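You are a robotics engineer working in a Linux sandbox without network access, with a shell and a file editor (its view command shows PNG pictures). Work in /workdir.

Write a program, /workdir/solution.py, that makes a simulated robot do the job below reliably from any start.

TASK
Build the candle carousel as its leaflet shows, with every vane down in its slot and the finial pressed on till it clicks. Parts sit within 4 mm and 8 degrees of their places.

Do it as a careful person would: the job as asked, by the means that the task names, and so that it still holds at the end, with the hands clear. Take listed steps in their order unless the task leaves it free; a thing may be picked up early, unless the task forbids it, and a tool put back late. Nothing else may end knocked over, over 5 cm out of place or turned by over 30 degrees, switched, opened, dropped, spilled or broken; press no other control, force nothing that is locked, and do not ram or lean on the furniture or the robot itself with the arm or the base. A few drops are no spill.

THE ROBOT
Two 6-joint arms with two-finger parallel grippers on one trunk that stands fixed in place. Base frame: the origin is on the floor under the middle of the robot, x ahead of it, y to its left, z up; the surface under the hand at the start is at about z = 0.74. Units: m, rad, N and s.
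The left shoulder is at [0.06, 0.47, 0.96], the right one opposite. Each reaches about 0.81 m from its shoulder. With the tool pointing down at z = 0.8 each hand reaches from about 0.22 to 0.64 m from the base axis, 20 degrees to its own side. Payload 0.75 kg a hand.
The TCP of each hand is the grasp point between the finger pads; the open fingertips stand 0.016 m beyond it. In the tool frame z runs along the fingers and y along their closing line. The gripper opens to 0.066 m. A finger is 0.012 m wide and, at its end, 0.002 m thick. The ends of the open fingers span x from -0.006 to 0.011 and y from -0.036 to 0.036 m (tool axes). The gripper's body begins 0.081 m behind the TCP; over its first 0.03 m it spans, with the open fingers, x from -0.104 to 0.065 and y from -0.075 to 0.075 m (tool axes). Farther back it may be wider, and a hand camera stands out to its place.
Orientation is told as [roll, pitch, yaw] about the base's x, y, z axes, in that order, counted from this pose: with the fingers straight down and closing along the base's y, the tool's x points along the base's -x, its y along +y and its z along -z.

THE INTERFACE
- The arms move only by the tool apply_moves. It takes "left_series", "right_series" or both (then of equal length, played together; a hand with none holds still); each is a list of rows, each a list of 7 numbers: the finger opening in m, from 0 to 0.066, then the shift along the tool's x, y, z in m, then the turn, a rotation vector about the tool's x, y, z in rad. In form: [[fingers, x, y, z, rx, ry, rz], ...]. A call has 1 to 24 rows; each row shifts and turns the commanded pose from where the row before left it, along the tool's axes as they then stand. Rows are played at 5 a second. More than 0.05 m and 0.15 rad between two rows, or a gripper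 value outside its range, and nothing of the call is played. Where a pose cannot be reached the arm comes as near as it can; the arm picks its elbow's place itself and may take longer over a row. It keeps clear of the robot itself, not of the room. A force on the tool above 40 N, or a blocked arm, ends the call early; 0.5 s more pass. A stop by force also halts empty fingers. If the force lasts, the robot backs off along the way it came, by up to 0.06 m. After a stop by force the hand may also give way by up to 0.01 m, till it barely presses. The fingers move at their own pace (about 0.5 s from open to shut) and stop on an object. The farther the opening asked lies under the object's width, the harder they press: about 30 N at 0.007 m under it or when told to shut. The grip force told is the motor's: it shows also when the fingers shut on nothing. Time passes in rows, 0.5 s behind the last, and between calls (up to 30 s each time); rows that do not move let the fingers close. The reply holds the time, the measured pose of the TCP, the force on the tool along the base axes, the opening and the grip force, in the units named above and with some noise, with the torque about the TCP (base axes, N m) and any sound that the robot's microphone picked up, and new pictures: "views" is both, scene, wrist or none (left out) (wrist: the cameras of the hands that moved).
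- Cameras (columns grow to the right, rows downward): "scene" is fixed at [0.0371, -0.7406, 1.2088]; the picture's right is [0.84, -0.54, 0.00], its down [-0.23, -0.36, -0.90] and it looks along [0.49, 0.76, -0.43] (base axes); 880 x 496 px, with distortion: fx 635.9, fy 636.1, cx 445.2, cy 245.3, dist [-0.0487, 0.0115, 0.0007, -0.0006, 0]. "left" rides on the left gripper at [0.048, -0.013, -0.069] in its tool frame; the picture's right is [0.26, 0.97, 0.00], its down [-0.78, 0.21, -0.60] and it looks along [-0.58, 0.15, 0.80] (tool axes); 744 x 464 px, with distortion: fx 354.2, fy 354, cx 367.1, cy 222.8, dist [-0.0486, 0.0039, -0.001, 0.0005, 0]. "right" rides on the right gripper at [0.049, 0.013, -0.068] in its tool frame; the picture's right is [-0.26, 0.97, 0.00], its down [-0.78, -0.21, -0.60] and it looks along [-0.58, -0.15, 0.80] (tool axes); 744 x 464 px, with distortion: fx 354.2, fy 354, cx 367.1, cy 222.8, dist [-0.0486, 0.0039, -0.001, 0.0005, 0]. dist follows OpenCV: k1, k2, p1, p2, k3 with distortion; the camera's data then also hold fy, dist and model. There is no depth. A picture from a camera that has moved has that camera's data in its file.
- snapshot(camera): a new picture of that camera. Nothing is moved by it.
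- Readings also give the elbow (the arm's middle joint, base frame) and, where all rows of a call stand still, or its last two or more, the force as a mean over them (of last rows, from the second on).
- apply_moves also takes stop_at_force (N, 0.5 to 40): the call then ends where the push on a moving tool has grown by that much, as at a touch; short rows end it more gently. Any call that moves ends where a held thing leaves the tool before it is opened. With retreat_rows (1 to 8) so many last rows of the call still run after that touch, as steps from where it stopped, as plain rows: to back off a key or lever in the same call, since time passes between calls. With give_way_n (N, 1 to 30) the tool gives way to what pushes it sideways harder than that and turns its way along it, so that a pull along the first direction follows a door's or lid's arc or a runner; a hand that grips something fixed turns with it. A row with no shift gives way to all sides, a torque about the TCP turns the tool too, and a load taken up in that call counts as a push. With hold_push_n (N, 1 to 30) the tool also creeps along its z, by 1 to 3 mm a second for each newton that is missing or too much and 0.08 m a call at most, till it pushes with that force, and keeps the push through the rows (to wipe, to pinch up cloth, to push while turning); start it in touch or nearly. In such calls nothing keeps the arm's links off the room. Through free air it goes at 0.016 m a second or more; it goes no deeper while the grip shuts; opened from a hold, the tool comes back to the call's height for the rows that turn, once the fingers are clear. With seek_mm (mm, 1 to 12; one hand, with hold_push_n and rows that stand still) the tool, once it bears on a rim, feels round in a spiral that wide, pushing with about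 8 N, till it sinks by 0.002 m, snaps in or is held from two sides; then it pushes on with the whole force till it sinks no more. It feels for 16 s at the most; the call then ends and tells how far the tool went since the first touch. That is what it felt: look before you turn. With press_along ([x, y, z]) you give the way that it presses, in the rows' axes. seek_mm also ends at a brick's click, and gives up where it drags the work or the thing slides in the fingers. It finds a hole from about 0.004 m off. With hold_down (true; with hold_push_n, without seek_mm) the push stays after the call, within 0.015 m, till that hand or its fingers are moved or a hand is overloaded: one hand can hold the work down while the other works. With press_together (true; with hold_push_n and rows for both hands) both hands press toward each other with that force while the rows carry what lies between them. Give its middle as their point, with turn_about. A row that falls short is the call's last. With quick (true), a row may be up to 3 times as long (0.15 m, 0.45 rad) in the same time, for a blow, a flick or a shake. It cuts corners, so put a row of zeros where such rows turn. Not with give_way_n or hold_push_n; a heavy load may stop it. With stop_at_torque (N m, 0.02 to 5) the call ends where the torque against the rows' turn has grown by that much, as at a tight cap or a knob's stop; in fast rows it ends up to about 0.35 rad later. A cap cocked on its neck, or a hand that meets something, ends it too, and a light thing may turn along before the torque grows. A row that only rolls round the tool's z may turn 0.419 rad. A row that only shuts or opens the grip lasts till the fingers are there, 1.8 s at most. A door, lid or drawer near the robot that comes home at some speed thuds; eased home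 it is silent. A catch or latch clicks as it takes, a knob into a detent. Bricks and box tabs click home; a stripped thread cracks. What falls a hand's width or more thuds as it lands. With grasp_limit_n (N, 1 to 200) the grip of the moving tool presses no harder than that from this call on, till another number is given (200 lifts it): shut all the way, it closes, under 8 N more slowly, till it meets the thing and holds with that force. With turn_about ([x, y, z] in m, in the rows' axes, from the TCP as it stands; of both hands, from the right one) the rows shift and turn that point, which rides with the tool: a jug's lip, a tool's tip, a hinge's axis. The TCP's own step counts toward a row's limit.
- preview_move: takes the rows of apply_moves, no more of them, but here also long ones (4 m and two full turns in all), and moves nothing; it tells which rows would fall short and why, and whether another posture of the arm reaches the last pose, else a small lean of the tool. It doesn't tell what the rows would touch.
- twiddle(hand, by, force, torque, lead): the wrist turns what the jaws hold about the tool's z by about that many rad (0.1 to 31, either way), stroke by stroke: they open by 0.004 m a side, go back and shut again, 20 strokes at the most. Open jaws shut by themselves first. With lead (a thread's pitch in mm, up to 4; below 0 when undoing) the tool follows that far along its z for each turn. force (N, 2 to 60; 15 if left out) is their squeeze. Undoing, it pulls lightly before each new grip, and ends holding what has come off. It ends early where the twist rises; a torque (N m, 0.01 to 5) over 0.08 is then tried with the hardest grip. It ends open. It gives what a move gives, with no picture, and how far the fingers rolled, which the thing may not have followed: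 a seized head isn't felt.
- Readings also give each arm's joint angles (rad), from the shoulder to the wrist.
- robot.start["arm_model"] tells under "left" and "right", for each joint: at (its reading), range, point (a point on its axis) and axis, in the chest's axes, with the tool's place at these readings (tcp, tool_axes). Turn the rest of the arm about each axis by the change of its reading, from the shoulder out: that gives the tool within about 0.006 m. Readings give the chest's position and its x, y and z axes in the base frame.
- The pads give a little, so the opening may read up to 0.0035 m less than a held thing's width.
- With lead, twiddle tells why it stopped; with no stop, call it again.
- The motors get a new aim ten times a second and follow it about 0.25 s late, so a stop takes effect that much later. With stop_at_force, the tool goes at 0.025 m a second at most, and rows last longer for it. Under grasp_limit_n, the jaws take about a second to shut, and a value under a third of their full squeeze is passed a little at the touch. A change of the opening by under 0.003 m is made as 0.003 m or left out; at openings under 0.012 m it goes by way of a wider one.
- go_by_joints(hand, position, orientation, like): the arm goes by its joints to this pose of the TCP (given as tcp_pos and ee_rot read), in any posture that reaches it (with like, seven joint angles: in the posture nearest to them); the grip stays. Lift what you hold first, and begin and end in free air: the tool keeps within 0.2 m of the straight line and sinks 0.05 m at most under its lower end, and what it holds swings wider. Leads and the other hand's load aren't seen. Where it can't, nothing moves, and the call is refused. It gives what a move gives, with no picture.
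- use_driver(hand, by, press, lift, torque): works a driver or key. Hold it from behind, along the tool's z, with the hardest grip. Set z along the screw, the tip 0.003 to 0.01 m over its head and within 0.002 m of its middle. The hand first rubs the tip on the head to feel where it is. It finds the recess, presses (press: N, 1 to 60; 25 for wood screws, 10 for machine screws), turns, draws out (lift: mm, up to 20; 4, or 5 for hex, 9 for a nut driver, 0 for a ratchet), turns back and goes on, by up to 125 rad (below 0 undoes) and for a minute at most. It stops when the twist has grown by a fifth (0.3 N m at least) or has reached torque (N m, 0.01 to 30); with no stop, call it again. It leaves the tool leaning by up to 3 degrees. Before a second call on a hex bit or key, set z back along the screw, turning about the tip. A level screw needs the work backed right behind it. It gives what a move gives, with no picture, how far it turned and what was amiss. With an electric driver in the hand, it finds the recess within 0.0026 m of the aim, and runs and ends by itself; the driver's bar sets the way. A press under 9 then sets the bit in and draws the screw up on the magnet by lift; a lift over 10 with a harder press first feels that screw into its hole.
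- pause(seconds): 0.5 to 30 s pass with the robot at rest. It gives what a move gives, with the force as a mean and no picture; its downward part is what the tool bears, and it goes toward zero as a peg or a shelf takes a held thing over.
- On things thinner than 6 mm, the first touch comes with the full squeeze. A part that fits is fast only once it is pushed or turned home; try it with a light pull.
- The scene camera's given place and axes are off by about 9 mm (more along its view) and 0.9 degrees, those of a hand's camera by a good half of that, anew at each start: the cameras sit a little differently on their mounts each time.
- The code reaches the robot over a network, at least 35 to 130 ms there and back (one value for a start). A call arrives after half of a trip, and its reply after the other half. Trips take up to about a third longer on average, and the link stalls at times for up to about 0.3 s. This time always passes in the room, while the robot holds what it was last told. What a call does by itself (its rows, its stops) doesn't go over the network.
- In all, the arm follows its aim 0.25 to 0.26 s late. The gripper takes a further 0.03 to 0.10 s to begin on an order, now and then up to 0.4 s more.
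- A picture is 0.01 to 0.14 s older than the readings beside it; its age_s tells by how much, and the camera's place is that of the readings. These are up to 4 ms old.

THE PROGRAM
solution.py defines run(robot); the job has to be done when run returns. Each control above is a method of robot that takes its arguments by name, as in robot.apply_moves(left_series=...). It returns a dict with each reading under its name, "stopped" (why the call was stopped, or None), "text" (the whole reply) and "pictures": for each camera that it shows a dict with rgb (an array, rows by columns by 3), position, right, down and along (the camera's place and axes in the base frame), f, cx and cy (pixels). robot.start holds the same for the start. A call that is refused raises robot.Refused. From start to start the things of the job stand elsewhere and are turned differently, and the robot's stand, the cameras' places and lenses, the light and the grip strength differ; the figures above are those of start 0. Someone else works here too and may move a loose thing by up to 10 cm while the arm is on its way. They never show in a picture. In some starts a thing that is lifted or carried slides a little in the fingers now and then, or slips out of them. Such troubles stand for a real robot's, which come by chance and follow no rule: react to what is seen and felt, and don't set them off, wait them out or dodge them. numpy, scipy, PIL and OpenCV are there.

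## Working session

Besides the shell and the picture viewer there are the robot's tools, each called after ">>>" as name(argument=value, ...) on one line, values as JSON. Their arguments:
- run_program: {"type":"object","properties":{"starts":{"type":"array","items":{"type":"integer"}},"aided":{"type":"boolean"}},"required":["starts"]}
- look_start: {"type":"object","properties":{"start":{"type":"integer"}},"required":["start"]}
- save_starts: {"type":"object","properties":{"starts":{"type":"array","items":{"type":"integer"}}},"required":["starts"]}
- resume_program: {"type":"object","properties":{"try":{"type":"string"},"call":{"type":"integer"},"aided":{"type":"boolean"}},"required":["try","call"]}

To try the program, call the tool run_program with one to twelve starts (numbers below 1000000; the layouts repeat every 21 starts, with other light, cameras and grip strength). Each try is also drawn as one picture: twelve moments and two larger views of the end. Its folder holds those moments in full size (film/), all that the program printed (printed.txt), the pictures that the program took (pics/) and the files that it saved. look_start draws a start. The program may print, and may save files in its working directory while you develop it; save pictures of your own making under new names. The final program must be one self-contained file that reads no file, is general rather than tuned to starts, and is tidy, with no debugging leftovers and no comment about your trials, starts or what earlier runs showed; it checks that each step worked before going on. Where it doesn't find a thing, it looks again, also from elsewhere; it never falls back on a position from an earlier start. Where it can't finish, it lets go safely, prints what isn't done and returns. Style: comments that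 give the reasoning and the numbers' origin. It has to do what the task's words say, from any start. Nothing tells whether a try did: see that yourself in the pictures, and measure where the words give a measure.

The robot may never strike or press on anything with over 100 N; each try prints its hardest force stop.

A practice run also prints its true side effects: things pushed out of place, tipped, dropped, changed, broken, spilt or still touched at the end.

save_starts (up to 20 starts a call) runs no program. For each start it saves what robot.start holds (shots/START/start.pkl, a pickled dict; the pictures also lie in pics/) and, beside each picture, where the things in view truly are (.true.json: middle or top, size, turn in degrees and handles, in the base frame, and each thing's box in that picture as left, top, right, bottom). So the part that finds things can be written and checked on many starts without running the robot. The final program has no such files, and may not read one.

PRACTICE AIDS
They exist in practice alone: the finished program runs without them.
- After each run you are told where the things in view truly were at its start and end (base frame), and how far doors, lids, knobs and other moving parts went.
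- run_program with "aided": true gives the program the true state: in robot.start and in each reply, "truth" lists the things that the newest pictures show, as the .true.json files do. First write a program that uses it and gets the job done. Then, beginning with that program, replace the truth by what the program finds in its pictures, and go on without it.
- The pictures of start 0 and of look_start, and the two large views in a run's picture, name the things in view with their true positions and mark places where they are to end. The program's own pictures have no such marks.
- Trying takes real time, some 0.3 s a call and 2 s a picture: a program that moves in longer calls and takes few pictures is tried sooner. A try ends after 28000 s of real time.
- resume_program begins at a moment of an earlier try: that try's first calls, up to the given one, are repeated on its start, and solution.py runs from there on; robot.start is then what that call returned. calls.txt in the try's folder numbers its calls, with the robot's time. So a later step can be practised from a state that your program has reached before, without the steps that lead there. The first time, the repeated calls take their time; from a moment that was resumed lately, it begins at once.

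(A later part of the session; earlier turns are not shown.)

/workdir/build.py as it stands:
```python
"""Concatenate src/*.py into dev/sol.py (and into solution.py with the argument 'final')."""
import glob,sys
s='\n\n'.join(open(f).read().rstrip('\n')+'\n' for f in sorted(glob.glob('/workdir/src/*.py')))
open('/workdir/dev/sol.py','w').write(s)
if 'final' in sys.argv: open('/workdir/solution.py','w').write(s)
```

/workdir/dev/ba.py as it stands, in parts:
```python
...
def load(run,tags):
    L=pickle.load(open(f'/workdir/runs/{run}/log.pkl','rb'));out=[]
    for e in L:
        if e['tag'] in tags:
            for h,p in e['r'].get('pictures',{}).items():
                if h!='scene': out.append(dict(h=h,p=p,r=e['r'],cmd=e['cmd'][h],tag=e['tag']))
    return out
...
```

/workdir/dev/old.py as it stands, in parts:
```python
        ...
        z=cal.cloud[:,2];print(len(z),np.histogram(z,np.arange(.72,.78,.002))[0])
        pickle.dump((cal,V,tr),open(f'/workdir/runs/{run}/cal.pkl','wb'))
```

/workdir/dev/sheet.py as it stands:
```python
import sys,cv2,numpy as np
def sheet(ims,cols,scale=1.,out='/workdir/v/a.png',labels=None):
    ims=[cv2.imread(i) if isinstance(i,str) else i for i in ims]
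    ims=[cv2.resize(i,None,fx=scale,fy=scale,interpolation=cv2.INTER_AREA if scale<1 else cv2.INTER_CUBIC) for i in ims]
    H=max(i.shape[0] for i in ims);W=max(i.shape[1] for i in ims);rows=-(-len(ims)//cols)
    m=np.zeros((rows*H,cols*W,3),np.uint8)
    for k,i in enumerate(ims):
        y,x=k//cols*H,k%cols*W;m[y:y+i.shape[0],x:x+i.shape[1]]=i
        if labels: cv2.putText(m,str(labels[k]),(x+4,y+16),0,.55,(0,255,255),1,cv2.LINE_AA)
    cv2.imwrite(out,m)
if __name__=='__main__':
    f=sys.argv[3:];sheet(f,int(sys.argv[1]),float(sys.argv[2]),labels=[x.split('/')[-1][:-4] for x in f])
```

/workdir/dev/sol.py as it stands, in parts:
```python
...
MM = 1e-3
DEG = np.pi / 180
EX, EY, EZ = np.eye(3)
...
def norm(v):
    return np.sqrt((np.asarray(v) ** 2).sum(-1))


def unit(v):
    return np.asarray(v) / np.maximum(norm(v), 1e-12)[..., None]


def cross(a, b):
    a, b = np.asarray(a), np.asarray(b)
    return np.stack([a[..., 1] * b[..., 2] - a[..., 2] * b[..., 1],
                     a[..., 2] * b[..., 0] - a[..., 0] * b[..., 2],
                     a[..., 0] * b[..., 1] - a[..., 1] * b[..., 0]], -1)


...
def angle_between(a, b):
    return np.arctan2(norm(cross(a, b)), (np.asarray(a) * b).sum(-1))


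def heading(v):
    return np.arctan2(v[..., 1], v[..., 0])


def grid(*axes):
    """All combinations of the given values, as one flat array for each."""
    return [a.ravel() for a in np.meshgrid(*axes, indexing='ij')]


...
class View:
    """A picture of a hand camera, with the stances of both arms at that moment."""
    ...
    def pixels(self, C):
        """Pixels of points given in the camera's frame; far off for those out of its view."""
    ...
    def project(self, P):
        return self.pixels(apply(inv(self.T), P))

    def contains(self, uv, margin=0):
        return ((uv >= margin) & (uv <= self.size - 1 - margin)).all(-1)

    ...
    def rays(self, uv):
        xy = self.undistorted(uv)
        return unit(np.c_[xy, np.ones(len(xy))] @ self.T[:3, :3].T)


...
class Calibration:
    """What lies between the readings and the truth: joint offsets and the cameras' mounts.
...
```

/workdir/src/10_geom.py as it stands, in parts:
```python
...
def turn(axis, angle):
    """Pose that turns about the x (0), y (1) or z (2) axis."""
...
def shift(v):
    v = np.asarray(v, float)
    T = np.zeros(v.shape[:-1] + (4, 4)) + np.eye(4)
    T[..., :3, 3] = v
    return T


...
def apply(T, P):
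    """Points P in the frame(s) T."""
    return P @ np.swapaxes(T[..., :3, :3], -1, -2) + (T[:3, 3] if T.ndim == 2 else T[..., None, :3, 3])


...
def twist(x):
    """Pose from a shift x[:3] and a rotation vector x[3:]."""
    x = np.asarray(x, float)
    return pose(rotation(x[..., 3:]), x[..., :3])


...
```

```bash
cd /workdir; cat > src/30_shape.py <<'EOF'
# ---------------------------------------------------------------------------------------------
# Shapes: their outlines as a camera sees them, what they hide, and points on their surface
# ---------------------------------------------------------------------------------------------

COLOURS = BLACK, RED, ORANGE, GREEN, CREAM, BRASS, WALNUT, WHITE, STEEL, BLUE = range(10)
MOST_PLANES = 18


def spaced(length, step):
    n = max(1, int(round(length / step)))
    return (np.arange(n) + .5) / n


class Piece:
    """Part of a shape. Rows of `edges`: point, direction, the two faces' normals, colour."""

    def __init__(self):
        self.edges, self.limbs, self.hulls, self.skin = [], [], [], []

    def add_edge(self, P, along, n1, n2, colour):
        self.edges.append(np.hstack(np.broadcast_arrays(P, along, n1, n2) + (np.full((len(P), 1), colour),)))

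    def add_skin(self, P, normal, colour):
        self.skin.append(np.hstack(np.broadcast_arrays(P, normal) + (np.full((len(P), 1), colour),)))


class Turned(Piece):
    """A solid of revolution; the profile (radius, height) runs outwards, up and back in."""

    def __init__(self, colour, profile, at=(0, 0, 0), step=1.5):
        super().__init__()
        at, profile = np.array(at, float), np.array(profile, float)
        steps = np.diff(profile, axis=0)
        normals = unit(steps[:, ::-1] * [1, -1])

        def ring(radius, height, fractions):
            out = np.c_[np.cos(2 * np.pi * fractions), np.sin(2 * np.pi * fractions), 0 * fractions]
            return at + radius * out + height * EZ, out

        for k, ((r, z), (dr, dz), (nr, nz)) in enumerate(zip(profile, steps, normals)):
            if k and r > 0 and angle_between(np.r_[normals[k - 1], 0], [nr, nz, 0]) > 25 * DEG:
                P, out = ring(r, z, spaced(max(2 * np.pi * r, 10 * step), step))
                before = normals[k - 1, 0] * out + normals[k - 1, 1] * EZ
                self.add_edge(P, cross(EZ, out), before, nr * out + nz * EZ, colour)
            if dz > 0:
                for t in spaced(np.hypot(dr, dz), step):
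                    self.limbs.append([at[0], at[1], at[2] + z + t * dz, r + t * dr, nr, nz, colour])
                corners = np.arange(16) / 16
                self.hulls.append(np.vstack([ring(r, z, corners)[0], ring(r + dr, z + dz, corners)[0]]))
            if dz >= 0:
                for t in spaced(np.hypot(dr, dz), 2 * step):
                    P, out = ring(r + t * dr, z + t * dz, spaced(max(2 * np.pi * (r + t * dr), 12 * step), 2 * step))
                    self.add_skin(P, nr * out + nz * EZ, colour)


class Solid(Piece):
    """The convex solid round the given corners."""

    def __init__(self, colour, corners, step=1.5):
        super().__init__()
        corners = np.array(corners, float)
        hull = ConvexHull(corners)
        self.hulls.append(corners)
        normals = hull.equations[:, :3]
        for i, (face, neighbours) in enumerate(zip(hull.simplices, hull.neighbors)):
            for k, j in enumerate(neighbours):
                if j > i and angle_between(normals[i], normals[j]) > 1 * DEG:
                    a, b = corners[np.delete(face, k)]
                    self.add_edge(a + np.outer(spaced(norm(b - a), step), b - a), unit(b - a),
                                  normals[i], normals[j], colour)
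        for plane in distinct(hull.equations):
            u = unit(cross(plane[:3], EX if abs(plane[0]) < .9 else EY))
            axes = np.array([u, cross(plane[:3], u)])
            flat = corners[abs(corners @ plane[:3] + plane[3]) < 1e-3] @ axes.T
            if len(flat):
                spans = [lo + (hi - lo) * spaced(hi - lo, 2 * step) for lo, hi in zip(flat.min(0), flat.max(0))]
                P = np.c_[tuple(grid(*spans))] @ axes - plane[3] * plane[:3]
                self.add_skin(P[(P @ normals.T + hull.equations[:, 3]).max(1) < 1e-3], plane[:3], colour)


class Hole(Piece):
    """The rim of a hole in a level face; its corners run anticlockwise seen from outside."""

    def __init__(self, colour, corners, facing=EZ, step=1.5):
        super().__init__()
        corners = np.array(corners, float)
        for a, b in zip(corners, np.roll(corners, -1, 0)):
            along = unit(b - a)
            self.add_edge(a + np.outer(spaced(norm(b - a), step), b - a), along, facing, cross(facing, along), colour)


def distinct(planes):
    return planes[np.unique(planes.round(4) + 0., axis=0, return_index=True)[1]]


def box(x, y, z):
    return np.array(list(itertools.product(x, y, z)), float)


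def circle(radius, z, at=(0, 0), n=16, start=0.):
    a = start + np.arange(n) * 2 * np.pi / n
    return np.c_[at[0] + radius * np.cos(a), at[1] + radius * np.sin(a), np.full(n, z)]


class Shape:
    """A rigid thing made of pieces. These are given in millimetres, and kept in metres."""

    def __init__(self, *pieces):
        def gather(name, width, lengths):
            rows = np.vstack([np.zeros((0, width))] + [r for p in pieces for r in getattr(p, name)])
            rows[:, :lengths] *= MM
            return rows

        self.edges, self.limbs, self.skin = gather('edges', 13, 3), gather('limbs', 7, 4), gather('skin', 7, 3)
        hulls = [h * MM for p in pieces for h in p.hulls]
        self.corners = np.vstack(hulls)
        self.planes = np.tile([0, 0, 0, -1.], (len(hulls), MOST_PLANES, 1))
        for planes, corners in zip(self.planes, hulls):
            found = distinct(ConvexHull(corners / MM).equations) * [1, 1, 1, MM]
            planes[:len(found)] = found
        self.centres = np.array([(h.min(0) + h.max(0)) / 2 for h in hulls])
        self.radii = np.array([norm(h - c).max() for h, c in zip(hulls, self.centres)])
        self.middle = (self.corners.min(0) + self.corners.max(0)) / 2
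        self.radius = norm(self.corners - self.middle).max()
        # What lies inside another piece is no part of the surface.
        self.edges = self.edges[self.distance(self.edges[:, :3]) > -.2 * MM]
        self.skin = self.skin[self.distance(self.skin[:, :3] + .4 * MM * self.skin[:, 3:6]) > 0]

    def distance(self, P):
        """Signed distance of points from the surface (too small, if anything, near corners)."""
        nearest = np.full(P.shape[:-1], np.inf)
        for planes in self.planes:
            planes = planes[norm(planes[:, :3]) > 0]
            nearest = np.minimum(nearest, (P @ planes[:, :3].T + planes[:, 3]).max(-1))
        return nearest

    def outline(self, eye):
        """Edges that face the eye: points, directions, outward normals, colours, and whether
        each borders on the background rather than on another face."""
        P, along, n1, n2 = (self.edges[:, k:k + 3] for k in (0, 3, 6, 9))
        to_eye = unit(eye - P)
        c1, c2 = (n1 * to_eye).sum(1), (n2 * to_eye).sum(1)
        border = c1 * c2 < 0
        # A face seen almost edge-on puts two edges on one another; the inner one is left out.
        keep = border | ((np.minimum(c1, c2) > .2) & ((n1 * n2).sum(1) < .8))
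        found = [(P[keep], along[keep], (n1 + n2)[keep], self.edges[keep, 12], border[keep])]
        axis, radius, nr, nz, colour = self.limbs[:, :3], *self.limbs[:, 3:].T
        to_eye = eye - axis
        cosine = (radius - to_eye[:, 2] * nz / nr) / np.maximum(norm(to_eye[:, :2]), 1e-6)
        keep = abs(cosine) < .98
        for side in (1, -1):
            a = heading(to_eye[keep]) + side * np.arccos(cosine[keep])
            out = np.c_[np.cos(a), np.sin(a), 0 * a]
            normal = nr[keep, None] * out + nz[keep, None] * EZ
            found.append((axis[keep] + radius[keep, None] * out, cross(normal, cross(EZ, out)), normal,
                          colour[keep], np.ones(len(a), bool)))
        return [np.concatenate(column) for column in zip(*found)]

    def hides(self, P, eye, margin=-.12 * MM):
        """Which points are hidden from the eye by this shape, grown by the margin."""
        hidden = np.zeros(len(P), bool)
        ray = P - eye
        length, to_centre = norm(ray), self.centres - eye
        ahead = np.clip(ray @ to_centre.T / length[:, None], 0, length[:, None])
        aside = (to_centre ** 2).sum(1) - 2 * ahead * (ray @ to_centre.T) / length[:, None] + ahead ** 2
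        i, k = np.nonzero(aside < (self.radii + max(margin, 0)) ** 2)
        if len(i):
            height = (self.planes[..., :3] @ eye + self.planes[..., 3] - margin)[k]
            slope = (self.planes[k, :, :3] @ ray[i, :, None])[..., 0]
            with np.errstate(divide='ignore', invalid='ignore'):
                at = -height / slope
            enter = np.where(slope < 0, at, 0).max(1)
            leave = np.where(slope > 0, at, 1).min(1)
            hidden[i[np.maximum(enter, 0) < np.minimum(leave, 1)]] = True
        return hidden
EOF
cat > dev/tools.py <<'EOF'
import sys,pickle;sys.path.insert(0,'/workdir/dev')
from sol import *
from sheet import sheet
np.set_printoptions(precision=2,suppress=True,linewidth=200)
def loadcal(run): return pickle.load(open(f'/workdir/runs/{run}/cal.pkl','rb'))
def rectify(v,o,ex,ey,xr,yr,s=8,gridmm=5,gain=1.):
    """picture on the plane o + x ex + y ey (mm), y up"""
    xs=np.arange(xr[0]*s,xr[1]*s)/s;ys=np.arange(yr[1]*s,yr[0]*s,-1)/s
    P=o+xs[None,:,None]*MM*ex+ys[:,None,None]*MM*ey
    uv=v.project(P.reshape(-1,3)).reshape(len(ys),len(xs),2).astype(np.float32)
    im=cv2.remap(v.rgb,uv[...,0],uv[...,1],cv2.INTER_CUBIC)[...,::-1].copy()
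    if gain!=1: im=np.clip(255*(im/255.)**(1/gain),0,255).astype(np.uint8)
    for x in range(int(np.ceil(xr[0]/gridmm))*gridmm,xr[1],gridmm):
        for y in range(int(np.ceil(yr[0]/gridmm))*gridmm,yr[1],gridmm):
            c=(int((x-xr[0])*s),int((yr[1]-y)*s));cv2.circle(im,c,2 if x%(2*gridmm)==0 and y%(2*gridmm)==0 else 1,(255,255,0) if x and y else (255,0,255),-1)
        if x%(2*gridmm)==0: cv2.putText(im,str(x),(int((x-xr[0])*s)-8,len(ys)-4),0,.4,(255,0,255),1)
    for y in range(int(np.ceil(yr[0]/gridmm))*gridmm,yr[1],gridmm):
        if y%(2*gridmm)==0: cv2.putText(im,str(y),(0,int((yr[1]-y)*s)+4),0,.4,(255,0,255),1)
    return im
def side(v,o,xr,yr,s=8,axis=EZ,**k):
    o=np.array(o,float);return rectify(v,o,unit(cross(o-v.T[:3,3],axis)),axis,xr,yr,s,**k)
def triang(vs,uvs):
    A=0;b=0
    for v,uv in zip(vs,uvs):
        d=v.rays([uv])[0];M=np.eye(3)-np.outer(d,d);A=A+M;b=b+M@v.T[:3,3]
    p=np.linalg.solve(A,b);return p,np.array([norm(v.project(p[None])[0]-uv) for v,uv in zip(vs,uvs)])
EOF
python build.py; cat > /tmp/a.py <<'EOF'
from tools import *
cal,V,tr=loadcal('007_start2')
print([(i,v.tag) for i,v in enumerate(V) if v.tag!='cal'])
T=lambda t:[v for v in V if v.tag==t]
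ims=[side(T('tree')[0],[.596,-.119,.748],(-22,22),(-8,65),10),side(T('post')[3],[.378,-.2,.748],(-22,22),(-8,65),10),side(T('post')[0],[.378,-.2,.748],(-22,22),(77,150),10),side(T('taper')[0],[.303,-.29,.748],(-22,22),(7,80),10)]
sheet(ims,4)
EOF
PYTHONPATH=dev python /tmp/a.py
```

```text
Traceback (most recent call last):
  File "/tmp/a.py", line 1, in <module>
    from tools import *
  File "/workdir/dev/tools.py", line 2, in <module>
    from sol import *
  File "/workdir/dev/sol.py", line 5, in <module>
    import cv2
ModuleNotFoundError: No module named 'cv2'
```

View /workdir/v/a.png

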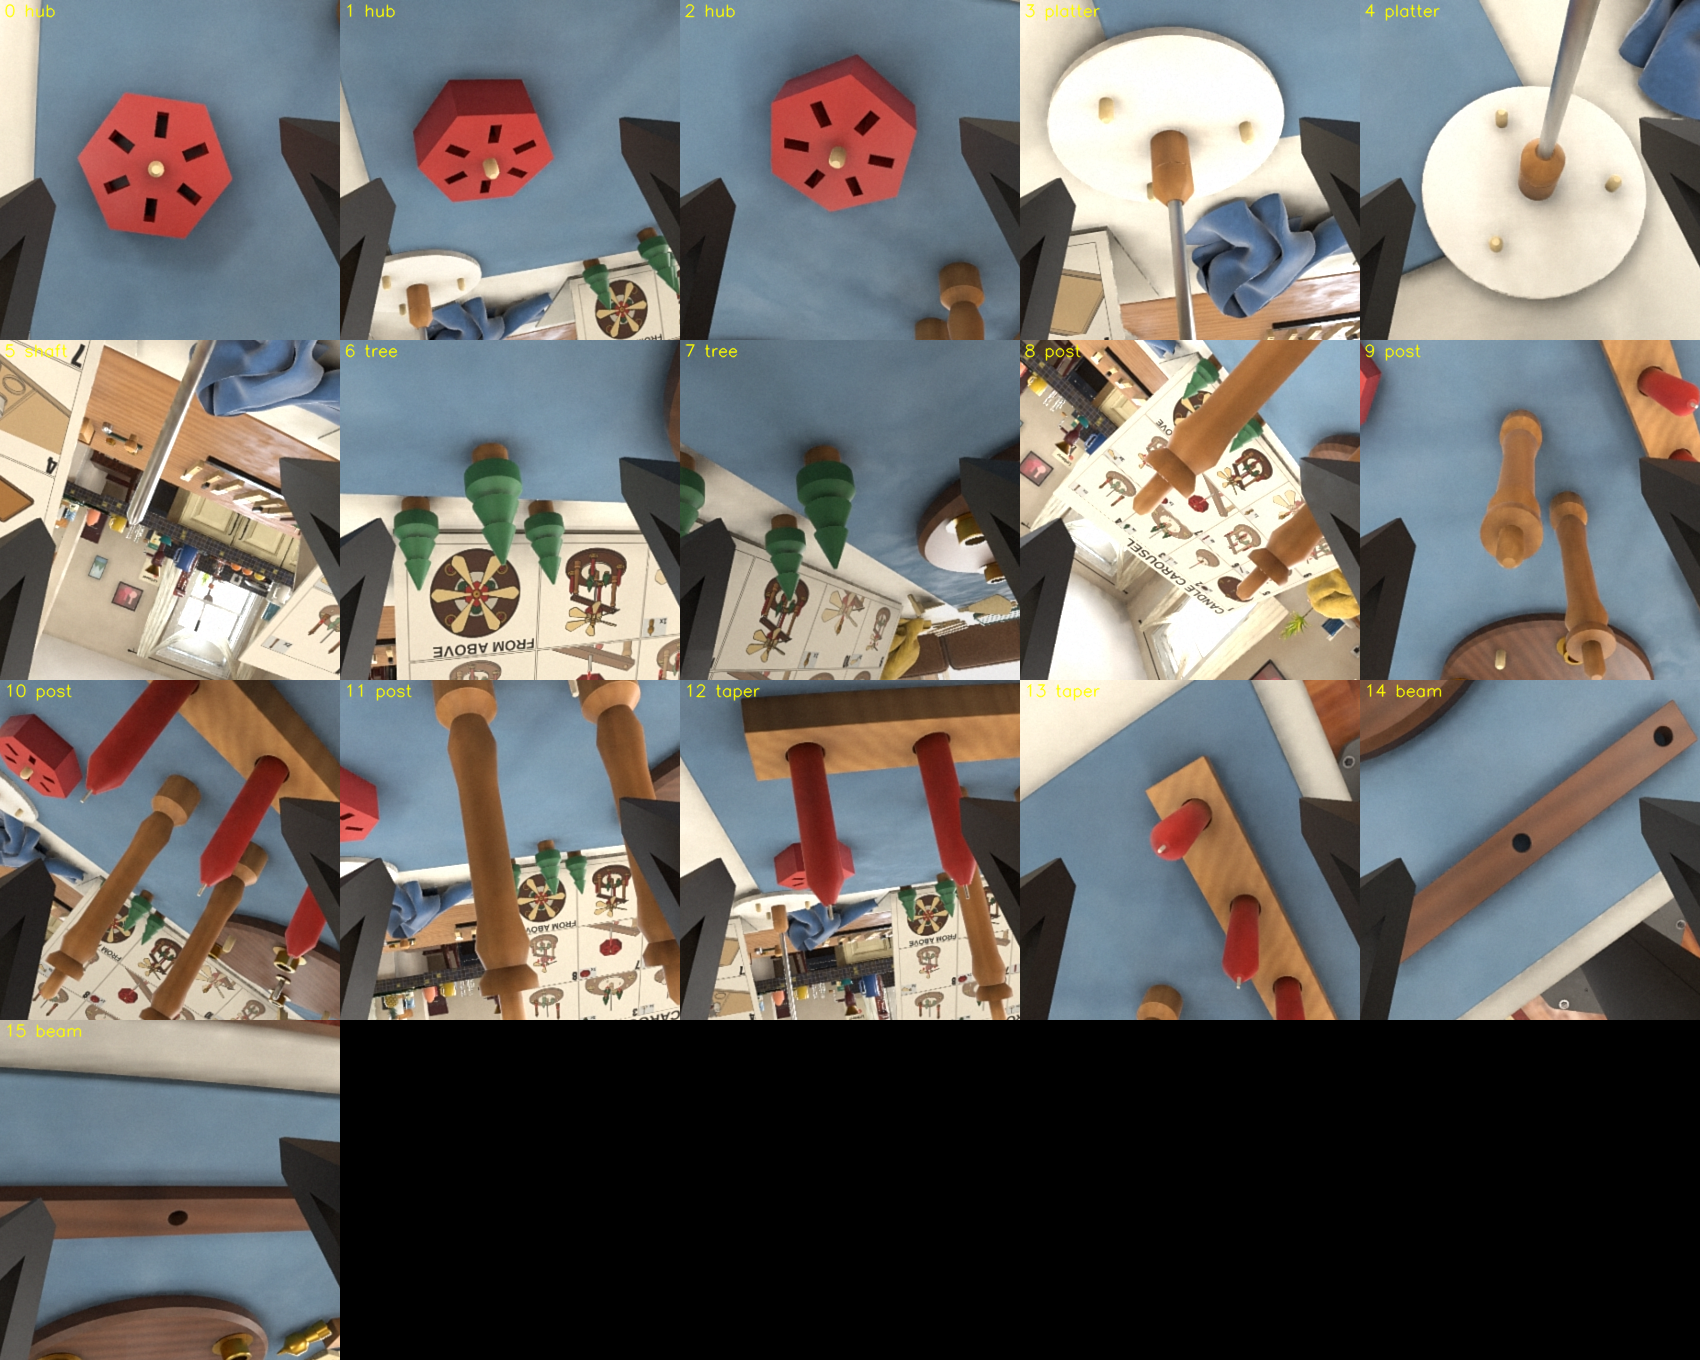

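```bash
cd /workdir; cat > py <<'EOF'
#!/bin/sh
cd /workdir; python build.py; rm -f v/a.png
OMP_NUM_THREADS=1 OPENBLAS_NUM_THREADS=1 PYTHONPATH=$PYTHONPATH:/workdir/dev exec python "$@"
EOF
chmod +x py; ./py /tmp/a.py
```

```text
[(0, 'start'), (1, 'start'), (9, 'hub'), (10, 'hub'), (11, 'hub'), (12, 'platter'), (13, 'platter'), (14, 'shaft'), (15, 'tree'), (16, 'tree'), (17, 'post'), (18, 'post'), (19, 'post'), (20, 'post'), (21, 'taper'), (22, 'taper'), (23, 'beam'), (24, 'beam'), (25, 'base'), (33, 'base'), (34, 'base'), (35, 'base'), (36, 'base'), (37, 'base'), (38, 'base'), (39, 'base'), (40, 'base'), (41, 'vane'), (42, 'vane'), (43, 'vane'), (44, 'vane'), (45, 'vane'), (46, 'vane'), (47, 'vane'), (48, 'vane'), (49, 'finial'), (50, 'finial'), (51, 'finial')]
```

View /workdir/v/a.png

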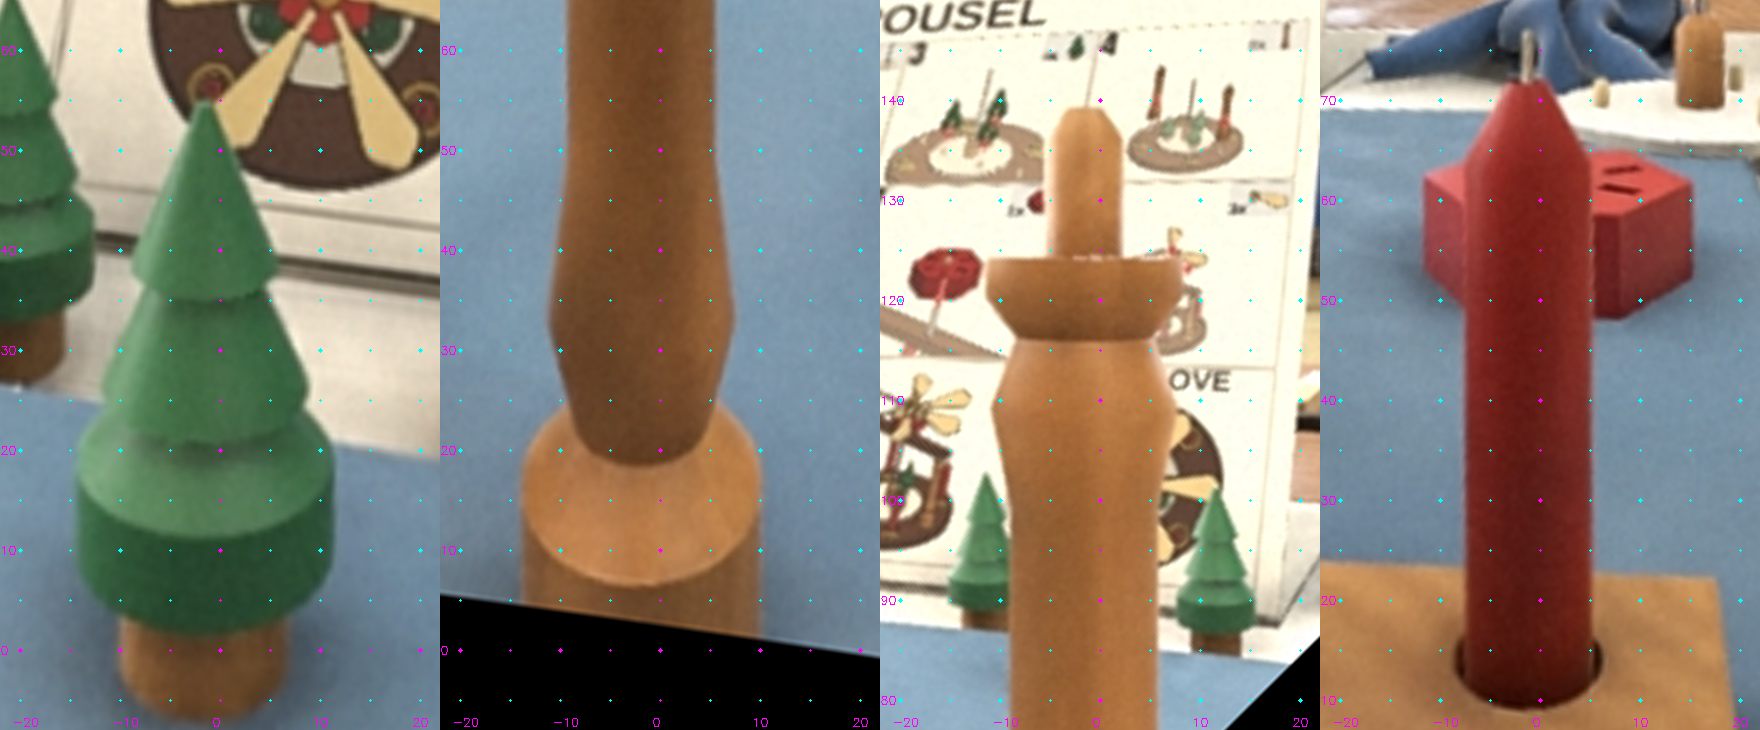

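```bash
cd /workdir; cat > /tmp/a.py <<'EOF'
from tools import *
cal,V,tr=loadcal('007_start2')
T=lambda t:[v for v in V if v.tag==t]
A=np.array
ims=[rectify(V[9],A([.456,-.284,.748+.019]),EX,EY,(-35,35),(-35,35),6),side(V[12],[.619,-.327,.748],(-58,12),(-25,45),6,gain=.6),side(V[14],[.619,-.327,.748],(-25,25),(125,175),8),
rectify(V[23],A([.313,.03,.758]),-EY,EX,(-10,105),(-20,20),4),
side(V[35],[.483,.05,.748],(-22,22),(5,50),9),side(V[37],[.483-.055,.05+.055,.748],(-22,22),(0,45),9),side(V[40],[.483,.05+.082,.748],(-22,22),(0,45),9),
rectify(V[33],A([.483,.05,.764]),EX,EY,(-110,110),(-110,110),2,gridmm=20)]
sheet(ims,4)
EOF
./py /tmp/a.py
```

```text
(no output)
```

View /workdir/v/a.png

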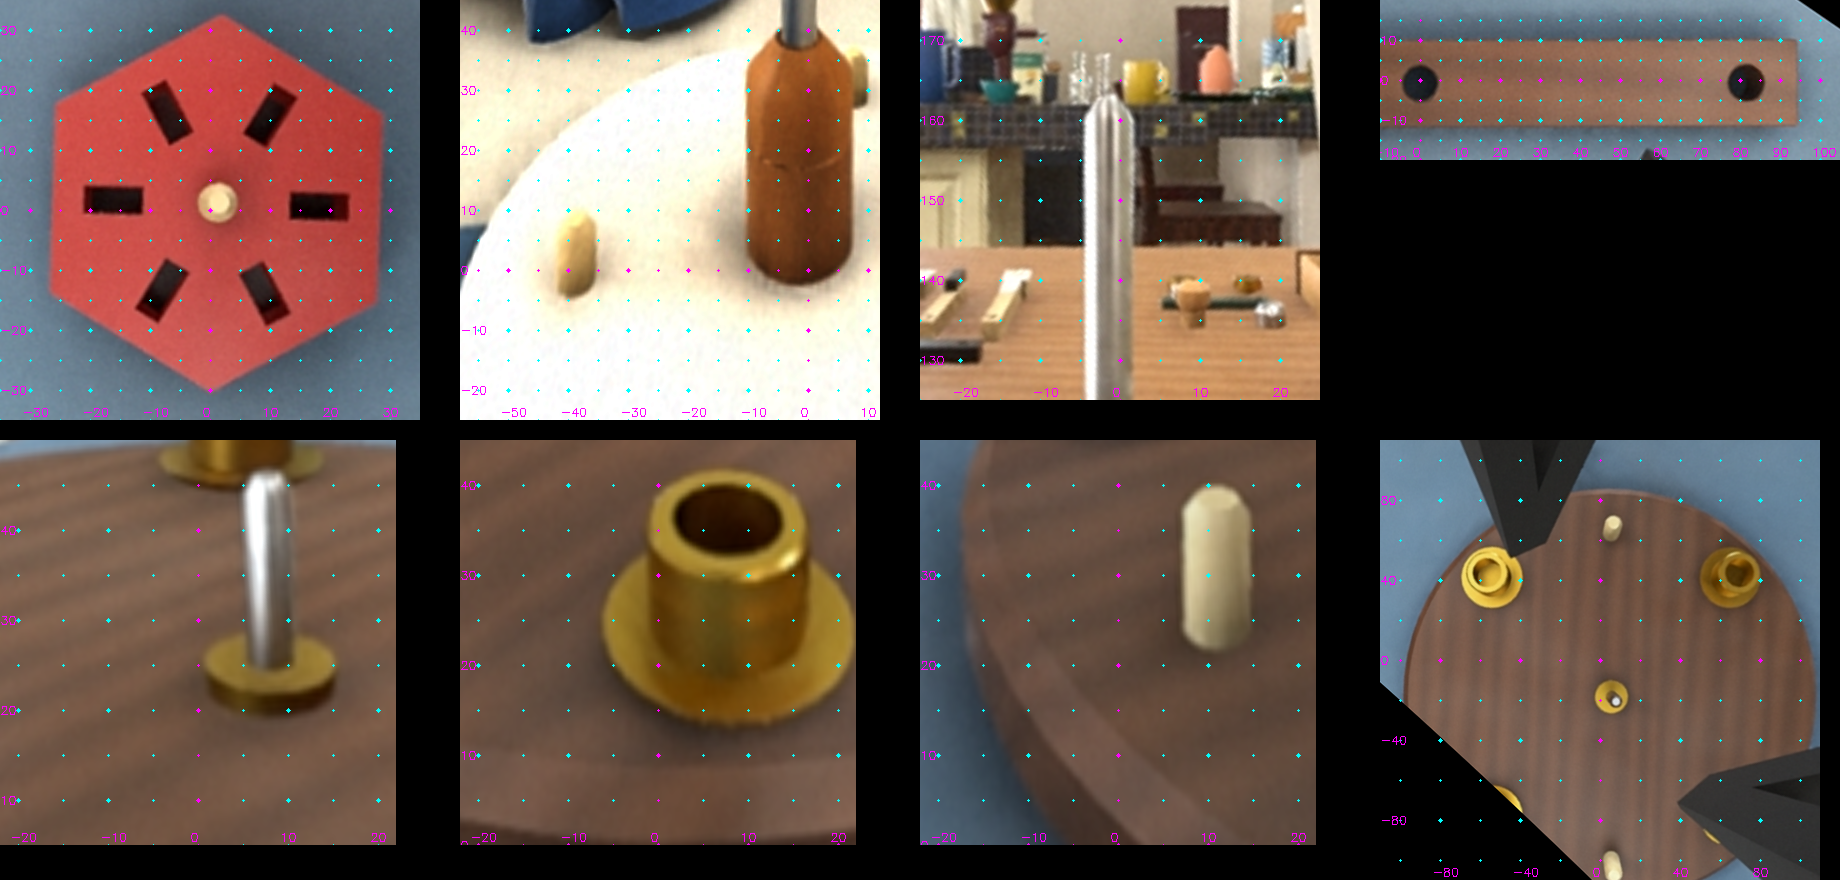

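```bash
cd /workdir; cat > src/50_fit.py <<'EOF'
# ---------------------------------------------------------------------------------------------
# Fitting known shapes to the edges in pictures
# ---------------------------------------------------------------------------------------------

class Body:
    """A shape and its pose: in the room, or in the tool frame of the hand that holds it."""

    def __init__(self, shape, T, hand=None):
        self.shape, self.T, self.hand = shape, T, hand

    def pose(self, stances):
        return self.T if self.hand is None else stances[self.hand].T @ self.T


def sample(image, uv):
    """Bilinear values of an image at any array of pixel positions."""
    flat = uv.reshape(-1, 2).astype(np.float32)
    rows = np.concatenate([flat, np.zeros((-len(flat) % 1024 or 1024 * (not len(flat)), 2), np.float32)])
    values = cv2.remap(image, rows.reshape(-1, 1024, 2), None, cv2.INTER_LINEAR, borderMode=cv2.BORDER_REPLICATE)
    return values.reshape((-1,) + image.shape[2:])[:len(flat)].reshape(uv.shape[:-1] + image.shape[2:])


def unhidden(P, eye, placed):
    """Which points the eye sees past the placed shapes, given as (shape, pose, margin)."""
    seen = np.ones(len(P), bool)
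    if len(P):
        rays = P - eye
        towards = unit(rays.mean(0))
        cone, depth = angle_between(rays, towards).max(), norm(rays).max()
        for shape, T, margin in placed:
            middle = apply(T, shape.middle) - eye
            radius = shape.radius + max(margin, 0)
            if norm(middle) > radius and (norm(middle) - radius > depth or
                                          angle_between(middle, towards) > cone + np.arcsin(radius / norm(middle))):
                continue
            back = inv(T)
            seen[seen] = ~shape.hides(apply(back, P[seen]), apply(back, eye), margin)
    return seen


class Outline:
    """The edges of a placed shape that a view shows, as points with their normals in the picture."""

    def __init__(self, view, camera, shape, T, screens=(), spacing=3.):
        eye = camera[:3, 3]
        P, along, out, colour, border = shape.outline(apply(inv(T), eye))
        to_camera = inv(camera) @ T
        C = apply(to_camera, P)
        uv = view.pixels(C)
        run = view.pixels(apply(to_camera, P + .1 * MM * along)) - uv
        normal = unit(run[:, ::-1] * [1, -1])
        normal *= np.sign(((view.pixels(apply(to_camera, P + .1 * MM * out)) - uv) * normal).sum(1) + 1e-12)[:, None]
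        # Points lie about 1.5 mm apart on the shape; thin them out to the spacing in pixels.
        share = np.minimum(15 * norm(run) / spacing, 1) * view.contains(uv, 4) * (C[:, 2] > .01)
        keep = np.nonzero(np.diff(np.floor(np.cumsum(np.r_[.5, share]))) > 0)[0]
        keep = keep[unhidden(apply(T, P[keep]), eye, [(shape, T, -.12 * MM)])]
        self.in_picture = len(keep)
        keep = keep[unhidden(apply(T, P[keep]), eye, screens)]
        self.P, self.uv, self.normal = P[keep], uv[keep], normal[keep]
        self.colour, self.border = colour[keep].astype(int), border[keep]

    def search(self, view, reach):
        """The three most likely edges across each point, within so many pixels."""
        s = np.arange(-2 * reach - 2, 2 * reach + 3) / 2
        line = self.uv[:, None] + s[:, None] * self.normal[:, None]
        side = self.normal[:, None, ::-1] * [1, -1]
        profile = sum(sample(view.smooth, line + k * side) for k in (-1, 0, 1)) / 3
        slope = norm(profile[:, 2:] - profile[:, :-2])
        before, peak, after = slope[:, :-2], slope[:, 1:-1], slope[:, 2:]
        weight = ((peak >= before) & (peak > after)) * np.maximum(peak - 2.5, 0) / (peak + 10)
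        place = s[2:-2] + .25 * (after - before) / np.maximum(2 * peak - before - after, 1e-3)
        for colour in np.unique(self.colour):
            i = self.colour == colour
            inside = sample(view.likeness(colour), line[i, 2:-2] - 2 * self.normal[i, None])
            outside = sample(view.likeness(colour), line[i, 2:-2] + 2 * self.normal[i, None])
            weight[i] *= np.where(self.border[i, None], (.1 + .9 * inside) * (1 - .6 * outside),
                                  .05 + .45 * np.maximum(inside, outside))
        best = np.argsort(-weight, 1)[:, :3]
        self.offsets, self.weights = np.take_along_axis(place, best, 1), np.take_along_axis(weight, best, 1)


def fit(views, spreads, scenery=(), reach=6, anchor=None, fixed=()):
    """Move bodies onto their edges in the views.

    `spreads` tells for each body how far off it may be, along and about its own axes. Bodies in
    `fixed` only help to place the cameras, those in `scenery` only hide things. The arms are
    allowed the calibration's rest, except for the stance `anchor`: the result then holds for
    that arm as it stands. Each body gets `match`, the share of its border found in the
    pictures, `points`, how many were looked for, and `covariance`."""
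    bodies = list(spreads) + list(fixed)
    stances = list(dict.fromkeys(v.stances[h] for v in views for h in [v.hand] + [b.hand for b in bodies] if h))
    slot = {item: slice(6 * k, 6 * k + 6) for k, item in enumerate(bodies + stances)}
    pairs = list(itertools.product(views, bodies))
    rest = Calibration.REST * (1 if anchor is None else 1.5)
    # Blur and glare make a thing look a little fatter or thinner; that is one more unknown for each view.
    spread = np.concatenate([spreads.get(b, np.zeros(6)) for b in bodies]
                            + [rest * (s is not anchor) for s in stances] + [np.full(len(pairs), .25)]) + 1e-7
    x = np.zeros(len(spread))

    def poses():
        moves = twist(x[:6 * len(slot)].reshape(-1, 6))
        return {item: item.T @ move for item, move in zip(slot, moves)}

    def placed(view, body, T):
        if body.hand is None:
            return T.get(body, body.T)
        holder = view.stances[body.hand]
        return T.get(holder, holder.T) @ T.get(body, body.T)

    rounds = [(reach, (reach / 1.5, reach / 2, reach / 3))] * (reach > 4) + [(4, (2.5, 1.8, 1.3)), (2, (1., .8, .7, .7))]
    for reach, widths in rounds:
        T, outlines = poses(), []
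        for view, body in pairs:
            screens = view.grippers(body) + [(b.shape, placed(view, b, T), .4 * MM)
                                             for b in dict.fromkeys(bodies + list(scenery)) if b is not body]
            outline = Outline(view, T[view.stances[view.hand]] @ view.eyes[view.hand], body.shape,
                              placed(view, body, T), screens)
            outline.search(view, reach)
            outlines.append(outline)
        for width in widths:
            T, H, g = poses(), np.diag(spread ** -2), x / spread ** 2
            for k, ((view, body), outline) in enumerate(zip(pairs, outlines), 6 * len(slot)):
                if not len(outline.P):
                    continue
                own = view.stances[view.hand]
                camera, at = T[own] @ view.eyes[view.hand], placed(view, body, T)
                P = apply(at, outline.P)
                C = apply(inv(camera), P)
                moved = ((view.pixels(C) - outline.uv) * outline.normal).sum(1) + x[k] * outline.border
                miss = moved[:, None] - outline.offsets
                likely = outline.weights * np.exp(-.5 * (miss / width) ** 2)
                outline.found = (outline.weights * (abs(miss) < 1.2)).max(1)
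                share = likely / (likely.sum(1, keepdims=True) + .06)
                weight = share.sum(1)
                miss = (share * miss).sum(1) / np.maximum(weight, 1e-9)
                pull = np.stack([((view.pixels(C + 1e-6 * e) - view.pixels(C)) * outline.normal).sum(1)
                                 for e in np.eye(3)], 1) * 1e6 @ camera[:3, :3].T
                J = np.zeros((len(P), len(x)))
                J[:, k] = outline.border
                movers = [(body, at, 1), (own, T[own], -1)]
                if body.hand:
                    movers.append((view.stances[body.hand], T[view.stances[body.hand]], 1))
                for item, F, sign in movers:
                    J[:, slot[item]] += sign * np.c_[pull @ F[:3, :3], cross(P - F[:3, 3], pull) @ F[:3, :3]]
                weighted = J.T * weight / width ** 2
                H, g = H + weighted @ J, g + weighted @ miss
            x -= np.linalg.solve(H, g)
    T, covariance = poses(), np.linalg.inv(H)
    for body in bodies:
        found = np.concatenate([[]] + [o.found[o.border] for (_, b), o in zip(pairs, outlines) if b is body and len(o.P)])
        body.points, body.match = len(found), np.minimum(found / .25, 1).sum() / max(len(found), 1)
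        body.covariance = covariance[slot[body], slot[body]]
    for body in spreads:
        body.T = T[body]
    return T, outlines
EOF
cat >> dev/tools.py <<'EOF'
def nocolour():
    View.smooth=property(lambda s:s.__dict__.setdefault('_s',None) if s.__dict__.get('_s') is not None else s.__dict__.__setitem__('_s',cv2.GaussianBlur(s.rgb.astype(np.float32),(0,0),.6)) or s._s)
    half=np.full((464,744),.6,np.float32);View.likeness=lambda s,c:half
    if not hasattr(View,'grippers'): View.grippers=lambda s,b:[]
def overlay(v,bodies,T={},scale=3,box=None,pad=10,gain=1.,screens=True,maxw=None):
    st=v.stances[v.hand];cam=T.get(st,st.T)@v.eyes[v.hand];O=[]
    pl=lambda b:(T.get(v.stances[b.hand],v.stances[b.hand].T) if b.hand else np.eye(4))@b.T
    for b in bodies: O.append(Outline(v,cam,b.shape,pl(b),(v.grippers(b)+[(o.shape,pl(o),0) for o in bodies if o is not b])*screens))
    uv=np.vstack([o.uv for o in O])
    if box is None:
        if not len(uv): return np.zeros((10,10,3),np.uint8)
        box=np.r_[np.maximum(uv.min(0)-pad,0),np.minimum(uv.max(0)+pad,v.size)].astype(int)
    if maxw: scale=min(scale,maxw/max(box[2]-box[0],box[3]-box[1]))
    im=cv2.resize(v.rgb[box[1]:box[3],box[0]:box[2],::-1],None,fx=scale,fy=scale,interpolation=cv2.INTER_CUBIC)
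    if gain!=1: im=np.clip(255*(im/255.)**(1/gain),0,255).astype(np.uint8)
    for o in O:
        for p,b in zip(o.uv,o.border): cv2.circle(im,tuple((((p-box[:2]+.5)*scale-.5)*16).astype(int)),12,(255,0,255) if b else (255,255,0),-1,cv2.LINE_AA,4)
    return im
def shapefit(make,params,free,sets,rounds=3,sig=None,reach=5,verbose=True):
    """sets: list of (views, [bodies], spread). make(params)->Shape"""
    p=dict(params)
    for it in range(rounds):
        sh=make(p);data=[]
        for views,bodies,spread in sets:
            for b in bodies:b.shape=sh
            T,O=fit(views,{b:spread for b in bodies},reach=reach if it==0 else 4)
            for (v,b),o in zip(itertools.product(views,bodies),O):
                if len(o.P)<5: continue
                o.search(v,3);k=(o.weights*np.exp(-.5*(o.offsets/1.5)**2)).argmax(1);i=np.arange(len(k));w=o.weights[i,k];ok=w>.08
                st=v.stances[v.hand];cam=T[st]@v.eyes[v.hand];at=(T[v.stances[b.hand]] if b.hand else np.eye(4))@b.T
                data.append((v,b,cam,at,o.P[ok],o.normal[ok],(o.uv+o.offsets[i,k,None]*o.normal)[ok],w[ok],o.border[ok]))
        def res(sh):
            out=[]
            for v,b,cam,at,P,n,uv,w,bd in data:
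                Q,al,ou,_,_=sh.outline(apply(inv(at),cam[:3,3]));M=inv(cam)@at
                j=cKDTree(Q).query(P)[1];q=Q[j]+al[j]*((P-Q[j])*al[j]).sum(1,keepdims=True)
                out.append(((v.pixels(apply(M,q))-uv)*n).sum(1))
            return np.concatenate(out)
        r=res(sh);J=[]
        for k in free:
            J.append((res(make({**p,k:p[k]+.05}))-res(make({**p,k:p[k]-.05})))/.1)
        J=np.clip(np.array(J).T,-30,30);B=list(dict.fromkeys(d[1] for d in data));S=list(dict.fromkeys(id(d[0]) for d in data));extra=np.zeros((len(r),6*len(B)+7*len(S)));i0=0
        for v,b,cam,at,P,n,uv,w,bd in data:
            f=lambda A,C:(v.pixels(apply(inv(cam@C)@at@A,P))*n).sum(1);I=np.eye(4);s=slice(i0,i0+len(P));i0+=len(P)
            for a in range(6):
                e=twist(np.eye(6)[a]*1e-6);extra[s,6*B.index(b)+a]=(f(e,I)-f(I,I))*1e6;extra[s,6*len(B)+7*S.index(id(v))+a]=(f(I,e)-f(I,I))*1e6
            extra[s,6*len(B)+7*S.index(id(v))+6]=bd
        spr={b:sp for _,bs,sp in sets for b in bs}
        sd=np.concatenate([[(sig or {}).get(k,1.5) for k in free]]+[spr[b]+1e-7 for b in B]+[np.r_[Calibration.REST,.1]]*len(S));A=np.c_[J,extra];x=np.zeros(len(sd));w0=np.concatenate([d[7] for d in data])
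        for _ in range(8):
            w=w0/(.5**2+(r+A@x)**2)*2;H=(A.T*w)@A+np.diag(sd**-2.);x=-np.linalg.solve(H,(A.T*w)@r)
        for k,d in zip(free,x): p[k]+=d
        for k,b in enumerate(B): b.T=b.T@twist(x[len(free)+6*k:][:6])
        e=np.sqrt(np.diag(np.linalg.inv(H)))
    sh=make(p)
    for _,bs,_ in sets:
        for b in bs:b.shape=sh
    if verbose: print('med px %.2f'%np.median(abs(r+A@x)),' '.join('%s=%.2f(%.2f)'%(k,p[k],s) for k,s in zip(free,e)))
    return p
UP=np.array([5*MM,5*MM,3*MM,.01,.01,.1]);ANY=np.array([5*MM]*3+[.2]*3)
def near(V,p,d=.3):
    return [v for v in V if norm(v.T[:3,3]-p)<d and v.contains(v.project(np.array([p])),20)[0]]
EOF
cat > /tmp/a.py <<'EOF'
from tools import *
nocolour()
D=[loadcal('007_start2'),loadcal('007_start10')]
def sets(name,make,p,sp=UP,d=.26,dz=0):
    S=[]
    for cal,V,tr in D:
        for t in tr:
            if name in t['name'] and t['tilt']<5:
                c=np.array(t['centre']);b=Body(make(p),shift([c[0],c[1],t['foot_top_z'][0]])@turn(2,t['yaw']*DEG));vs=near(V,c+[0,0,dz],d)
                if len(vs)>1:
                    T0=b.T;fit(vs,{b:sp},reach=8);print(name,len(vs),(b.T-T0)[:3,3]*1e3,round(b.match,2));S.append((vs,[b],sp))
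    return S
def show(S,n=3):
    out=[]
    for vs,bs,sp in S[:1]:
        T,_=fit(vs,{b:sp for b in bs},reach=3);vs=sorted(vs,key=lambda v:norm(v.T[:3,3]-bs[0].T[:3,3]))
        out+=[overlay(v,bs,T,3,maxw=430) for v in vs[:n]]
    return out
ims=[]
mk=lambda p:Shape(Turned(ORANGE,[(0,0),(p['r0'],0),(p['r0'],p['z0']),(0,p['z0'])]),Turned(GREEN,[(0,p['z0']),(p['r1'],p['z0']),(p['r1'],p['z1']),(p['r2'],p['z2']),(p['r3'],p['z2']+.01),(p['r4'],p['z4']),(p['r5'],p['z4']+.01),(p['r6'],56),(0,56)]))
p=dict(r0=8.5,z0=10,r1=13,z1=18,r2=8,z2=25,r3=10.5,r4=5.5,z4=38,r5=7.5,r6=.7);S=sets('tree',mk,p);shapefit(mk,p,list(p),S);ims+=show(S[1:],2)
mk=lambda p:Shape(Turned(ORANGE,[(0,0),(p['r0'],0),(p['r0'],p['z0']),(p['r1'],p['z1']),(p['r2'],p['z2']),(p['r3'],p['z3']),(p['r3'],p['z4']),(p['r5'],p['z5']),(p['r6'],p['z6']),(p['r7'],p['z7']),(p['r7'],p['z8']),(p['r9'],p['z8']),(p['r9'],p['z9']),(p['r10'],140),(0,140)]))
p=dict(r0=12,z0=17,r1=7.3,z1=23,r2=9.3,z2=34,r3=7.4,z3=50,z4=93,r5=9,z5=110,r6=7,z6=117,r7=10,z7=121,z8=125,r9=3.8,z9=136.5,r10=2);S=sets('post',mk,p);shapefit(mk,p,list(p),S);ims+=show(S[1:],2)
mk=lambda p:Shape(Turned(RED,[(0,0),(p['r0'],0),(p['r0'],p['z0']),(p['r1'],72),(0,72)]))
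p=dict(r0=6.4,z0=63,r1=2);S=sets('taper',mk,p,d=.2);shapefit(mk,p,list(p),S)
def mk(p):
    sl=[Hole(RED,apply(turn(2,k*60*DEG),np.array([[p['a'],-p['w'],p['h']],[p['b'],-p['w'],p['h']],[p['b'],p['w'],p['h']],[p['a'],p['w'],p['h']]]))) for k in range(6)]
    return Shape(Solid(RED,np.vstack([circle(p['R'],z,n=6,start=30*DEG) for z in (0,p['h'])])),Turned(CREAM,[(0,p['h']),(p['r'],p['h']),(p['r'],p['z']),(p['r1'],p['z1']),(0,p['z1'])]),*sl)
p=dict(a=12,b=22,w=2.3,h=20,R=31.1,r=3,z=28.5,r1=1.8,z1=30);S=sets('hub',mk,p,ANY);shapefit(mk,p,list(p),S);ims+=show(S,2)
def mk(p):
    return Shape(Solid(WALNUT,box((-p['L'],p['L']),(-p['w'],p['w']),(0,p['h']))),*[Hole(WALNUT,circle(r,p['h'],(x,0))) for x,r in((0,p['r0']),(p['x'],p['r1']),(-p['x'],p['r1']))])
p=dict(L=95,w=11,h=10,r0=4.5,r1=4.5,x=82);S=sets('beam',mk,p);shapefit(mk,p,list(p),S)
def mk(p):
    h=p['h'];return Shape(Turned(WHITE,[(0,0),(p['R'],0),(p['R'],h),(0,h)]),Turned(ORANGE,[(0,h),(p['rb'],h),(p['rb'],p['zb']),(p['rc'],p['zc']),(0,p['zc'])]),Turned(STEEL,[(0,p['zc']),(p['rs'],p['zc']),(p['rs'],p['zs']),(p['rt'],p['zt']),(0,p['zt'])]),
      *[Turned(CREAM,[(0,h),(p['rp'],h),(p['rp'],p['zp']),(p['rq'],p['zq']),(0,p['zq'])],at=c) for c in circle(p['P'],0,n=3,start=A0*DEG)])
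p=dict(h=5,R=54,rb=9,zb=31,rc=4.5,zc=39,rs=3,zs=161,rt=1.2,zt=165,rp=3,zp=13,rq=1.8,zq=14.5,P=36)
for A0 in (0,30,60,90):
    S=sets('platter',mk,p,ANY*[1,1,1,.2,.2,1],dz=-.05)
    ims+=show(S,1)
sheet(ims,4)
EOF
./py /tmp/a.py
```

```text
tree 3 [ 0.75  2.01 -0.32] 0.5
tree 2 [ 0.87  1.93 -0.23] 0.71
tree 2 [ 0.29  1.68 -0.69] 0.78
tree 3 [3.24 2.04 1.73] 0.49
tree 8 [2.34 0.72 0.79] 0.29
med px 0.14 r0=8.30(0.05) z0=11.71(0.06) r1=12.91(0.03) z1=20.62(0.10) r2=7.49(0.04) z2=27.72(0.06) r3=10.39(0.04) r4=4.97(0.09) z4=39.75(0.07) r5=7.40(0.04) r6=0.61(0.04)
post 7 [ 0.69  1.91 -0.81] 0.71
post 8 [ 0.78  1.4  -0.69] 0.89
post 10 [3.31 2.1  1.48] 0.54
post 10 [3.18 2.03 1.16] 0.64
med px 0.20 r0=12.07(0.03) z0=16.98(0.05) r1=7.01(0.04) z1=23.67(0.06) r2=9.35(0.03) z2=33.34(0.15) r3=7.46(0.02) z3=49.56(0.30) z4=99.78(0.24) r5=9.48(0.03) z5=109.90(0.13) r6=6.92(0.04) z6=116.90(0.04) r7=9.98(0.03) z7=120.98(0.06) z8=124.90(0.04) r9=3.84(0.02) z9=137.15(0.12) r10=1.87(0.04)
taper 4 [ 0.59  1.23 -0.53] 0.67
taper 3 [ 0.85  1.27 -0.61] 0.75
taper 2 [ 1.78  1.34 -0.39] 0.79
taper 4 [3.26 1.9  1.42] 0.62
taper 4 [2.87 1.76 1.34] 0.54
taper 3 [1.59 1.41 1.52] 0.29
med px 0.20 r0=6.41(0.02) z0=63.95(0.09) r1=1.96(0.03)
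hub 6 [0.49 1.23 1.02] 0.78
hub 7 [2.54 2.15 2.99] 0.59
med px 0.09 a=12.10(0.03) b=21.83(0.04) w=2.25(0.02) h=21.93(0.06) R=31.17(0.04) r=3.04(0.03) z=27.96(0.10) r1=1.62(0.04) z1=29.99(0.08)
beam 5 [-0.11  1.05 -1.05] 0.6
beam 4 [3.09 1.22 1.07] 0.58
med px 0.10 L=95.05(0.14) w=10.85(0.02) h=9.63(0.06) r0=4.61(0.04) r1=4.58(0.05) x=82.11(0.13)
platter 2 [ 1.09  1.03 -1.23] 0.82
platter 3 [2.79 1.83 1.82] 0.67
platter 2 [ 1.1   1.03 -1.24] 0.81
platter 3 [2.82 1.85 1.77] 0.68
platter 2 [ 1.07  1.03 -1.2 ] 0.82
platter 3 [2.79 1.86 1.83] 0.66
platter 2 [ 1.07  1.   -1.14] 0.93
platter 3 [2.81 1.9  1.81] 0.73
```

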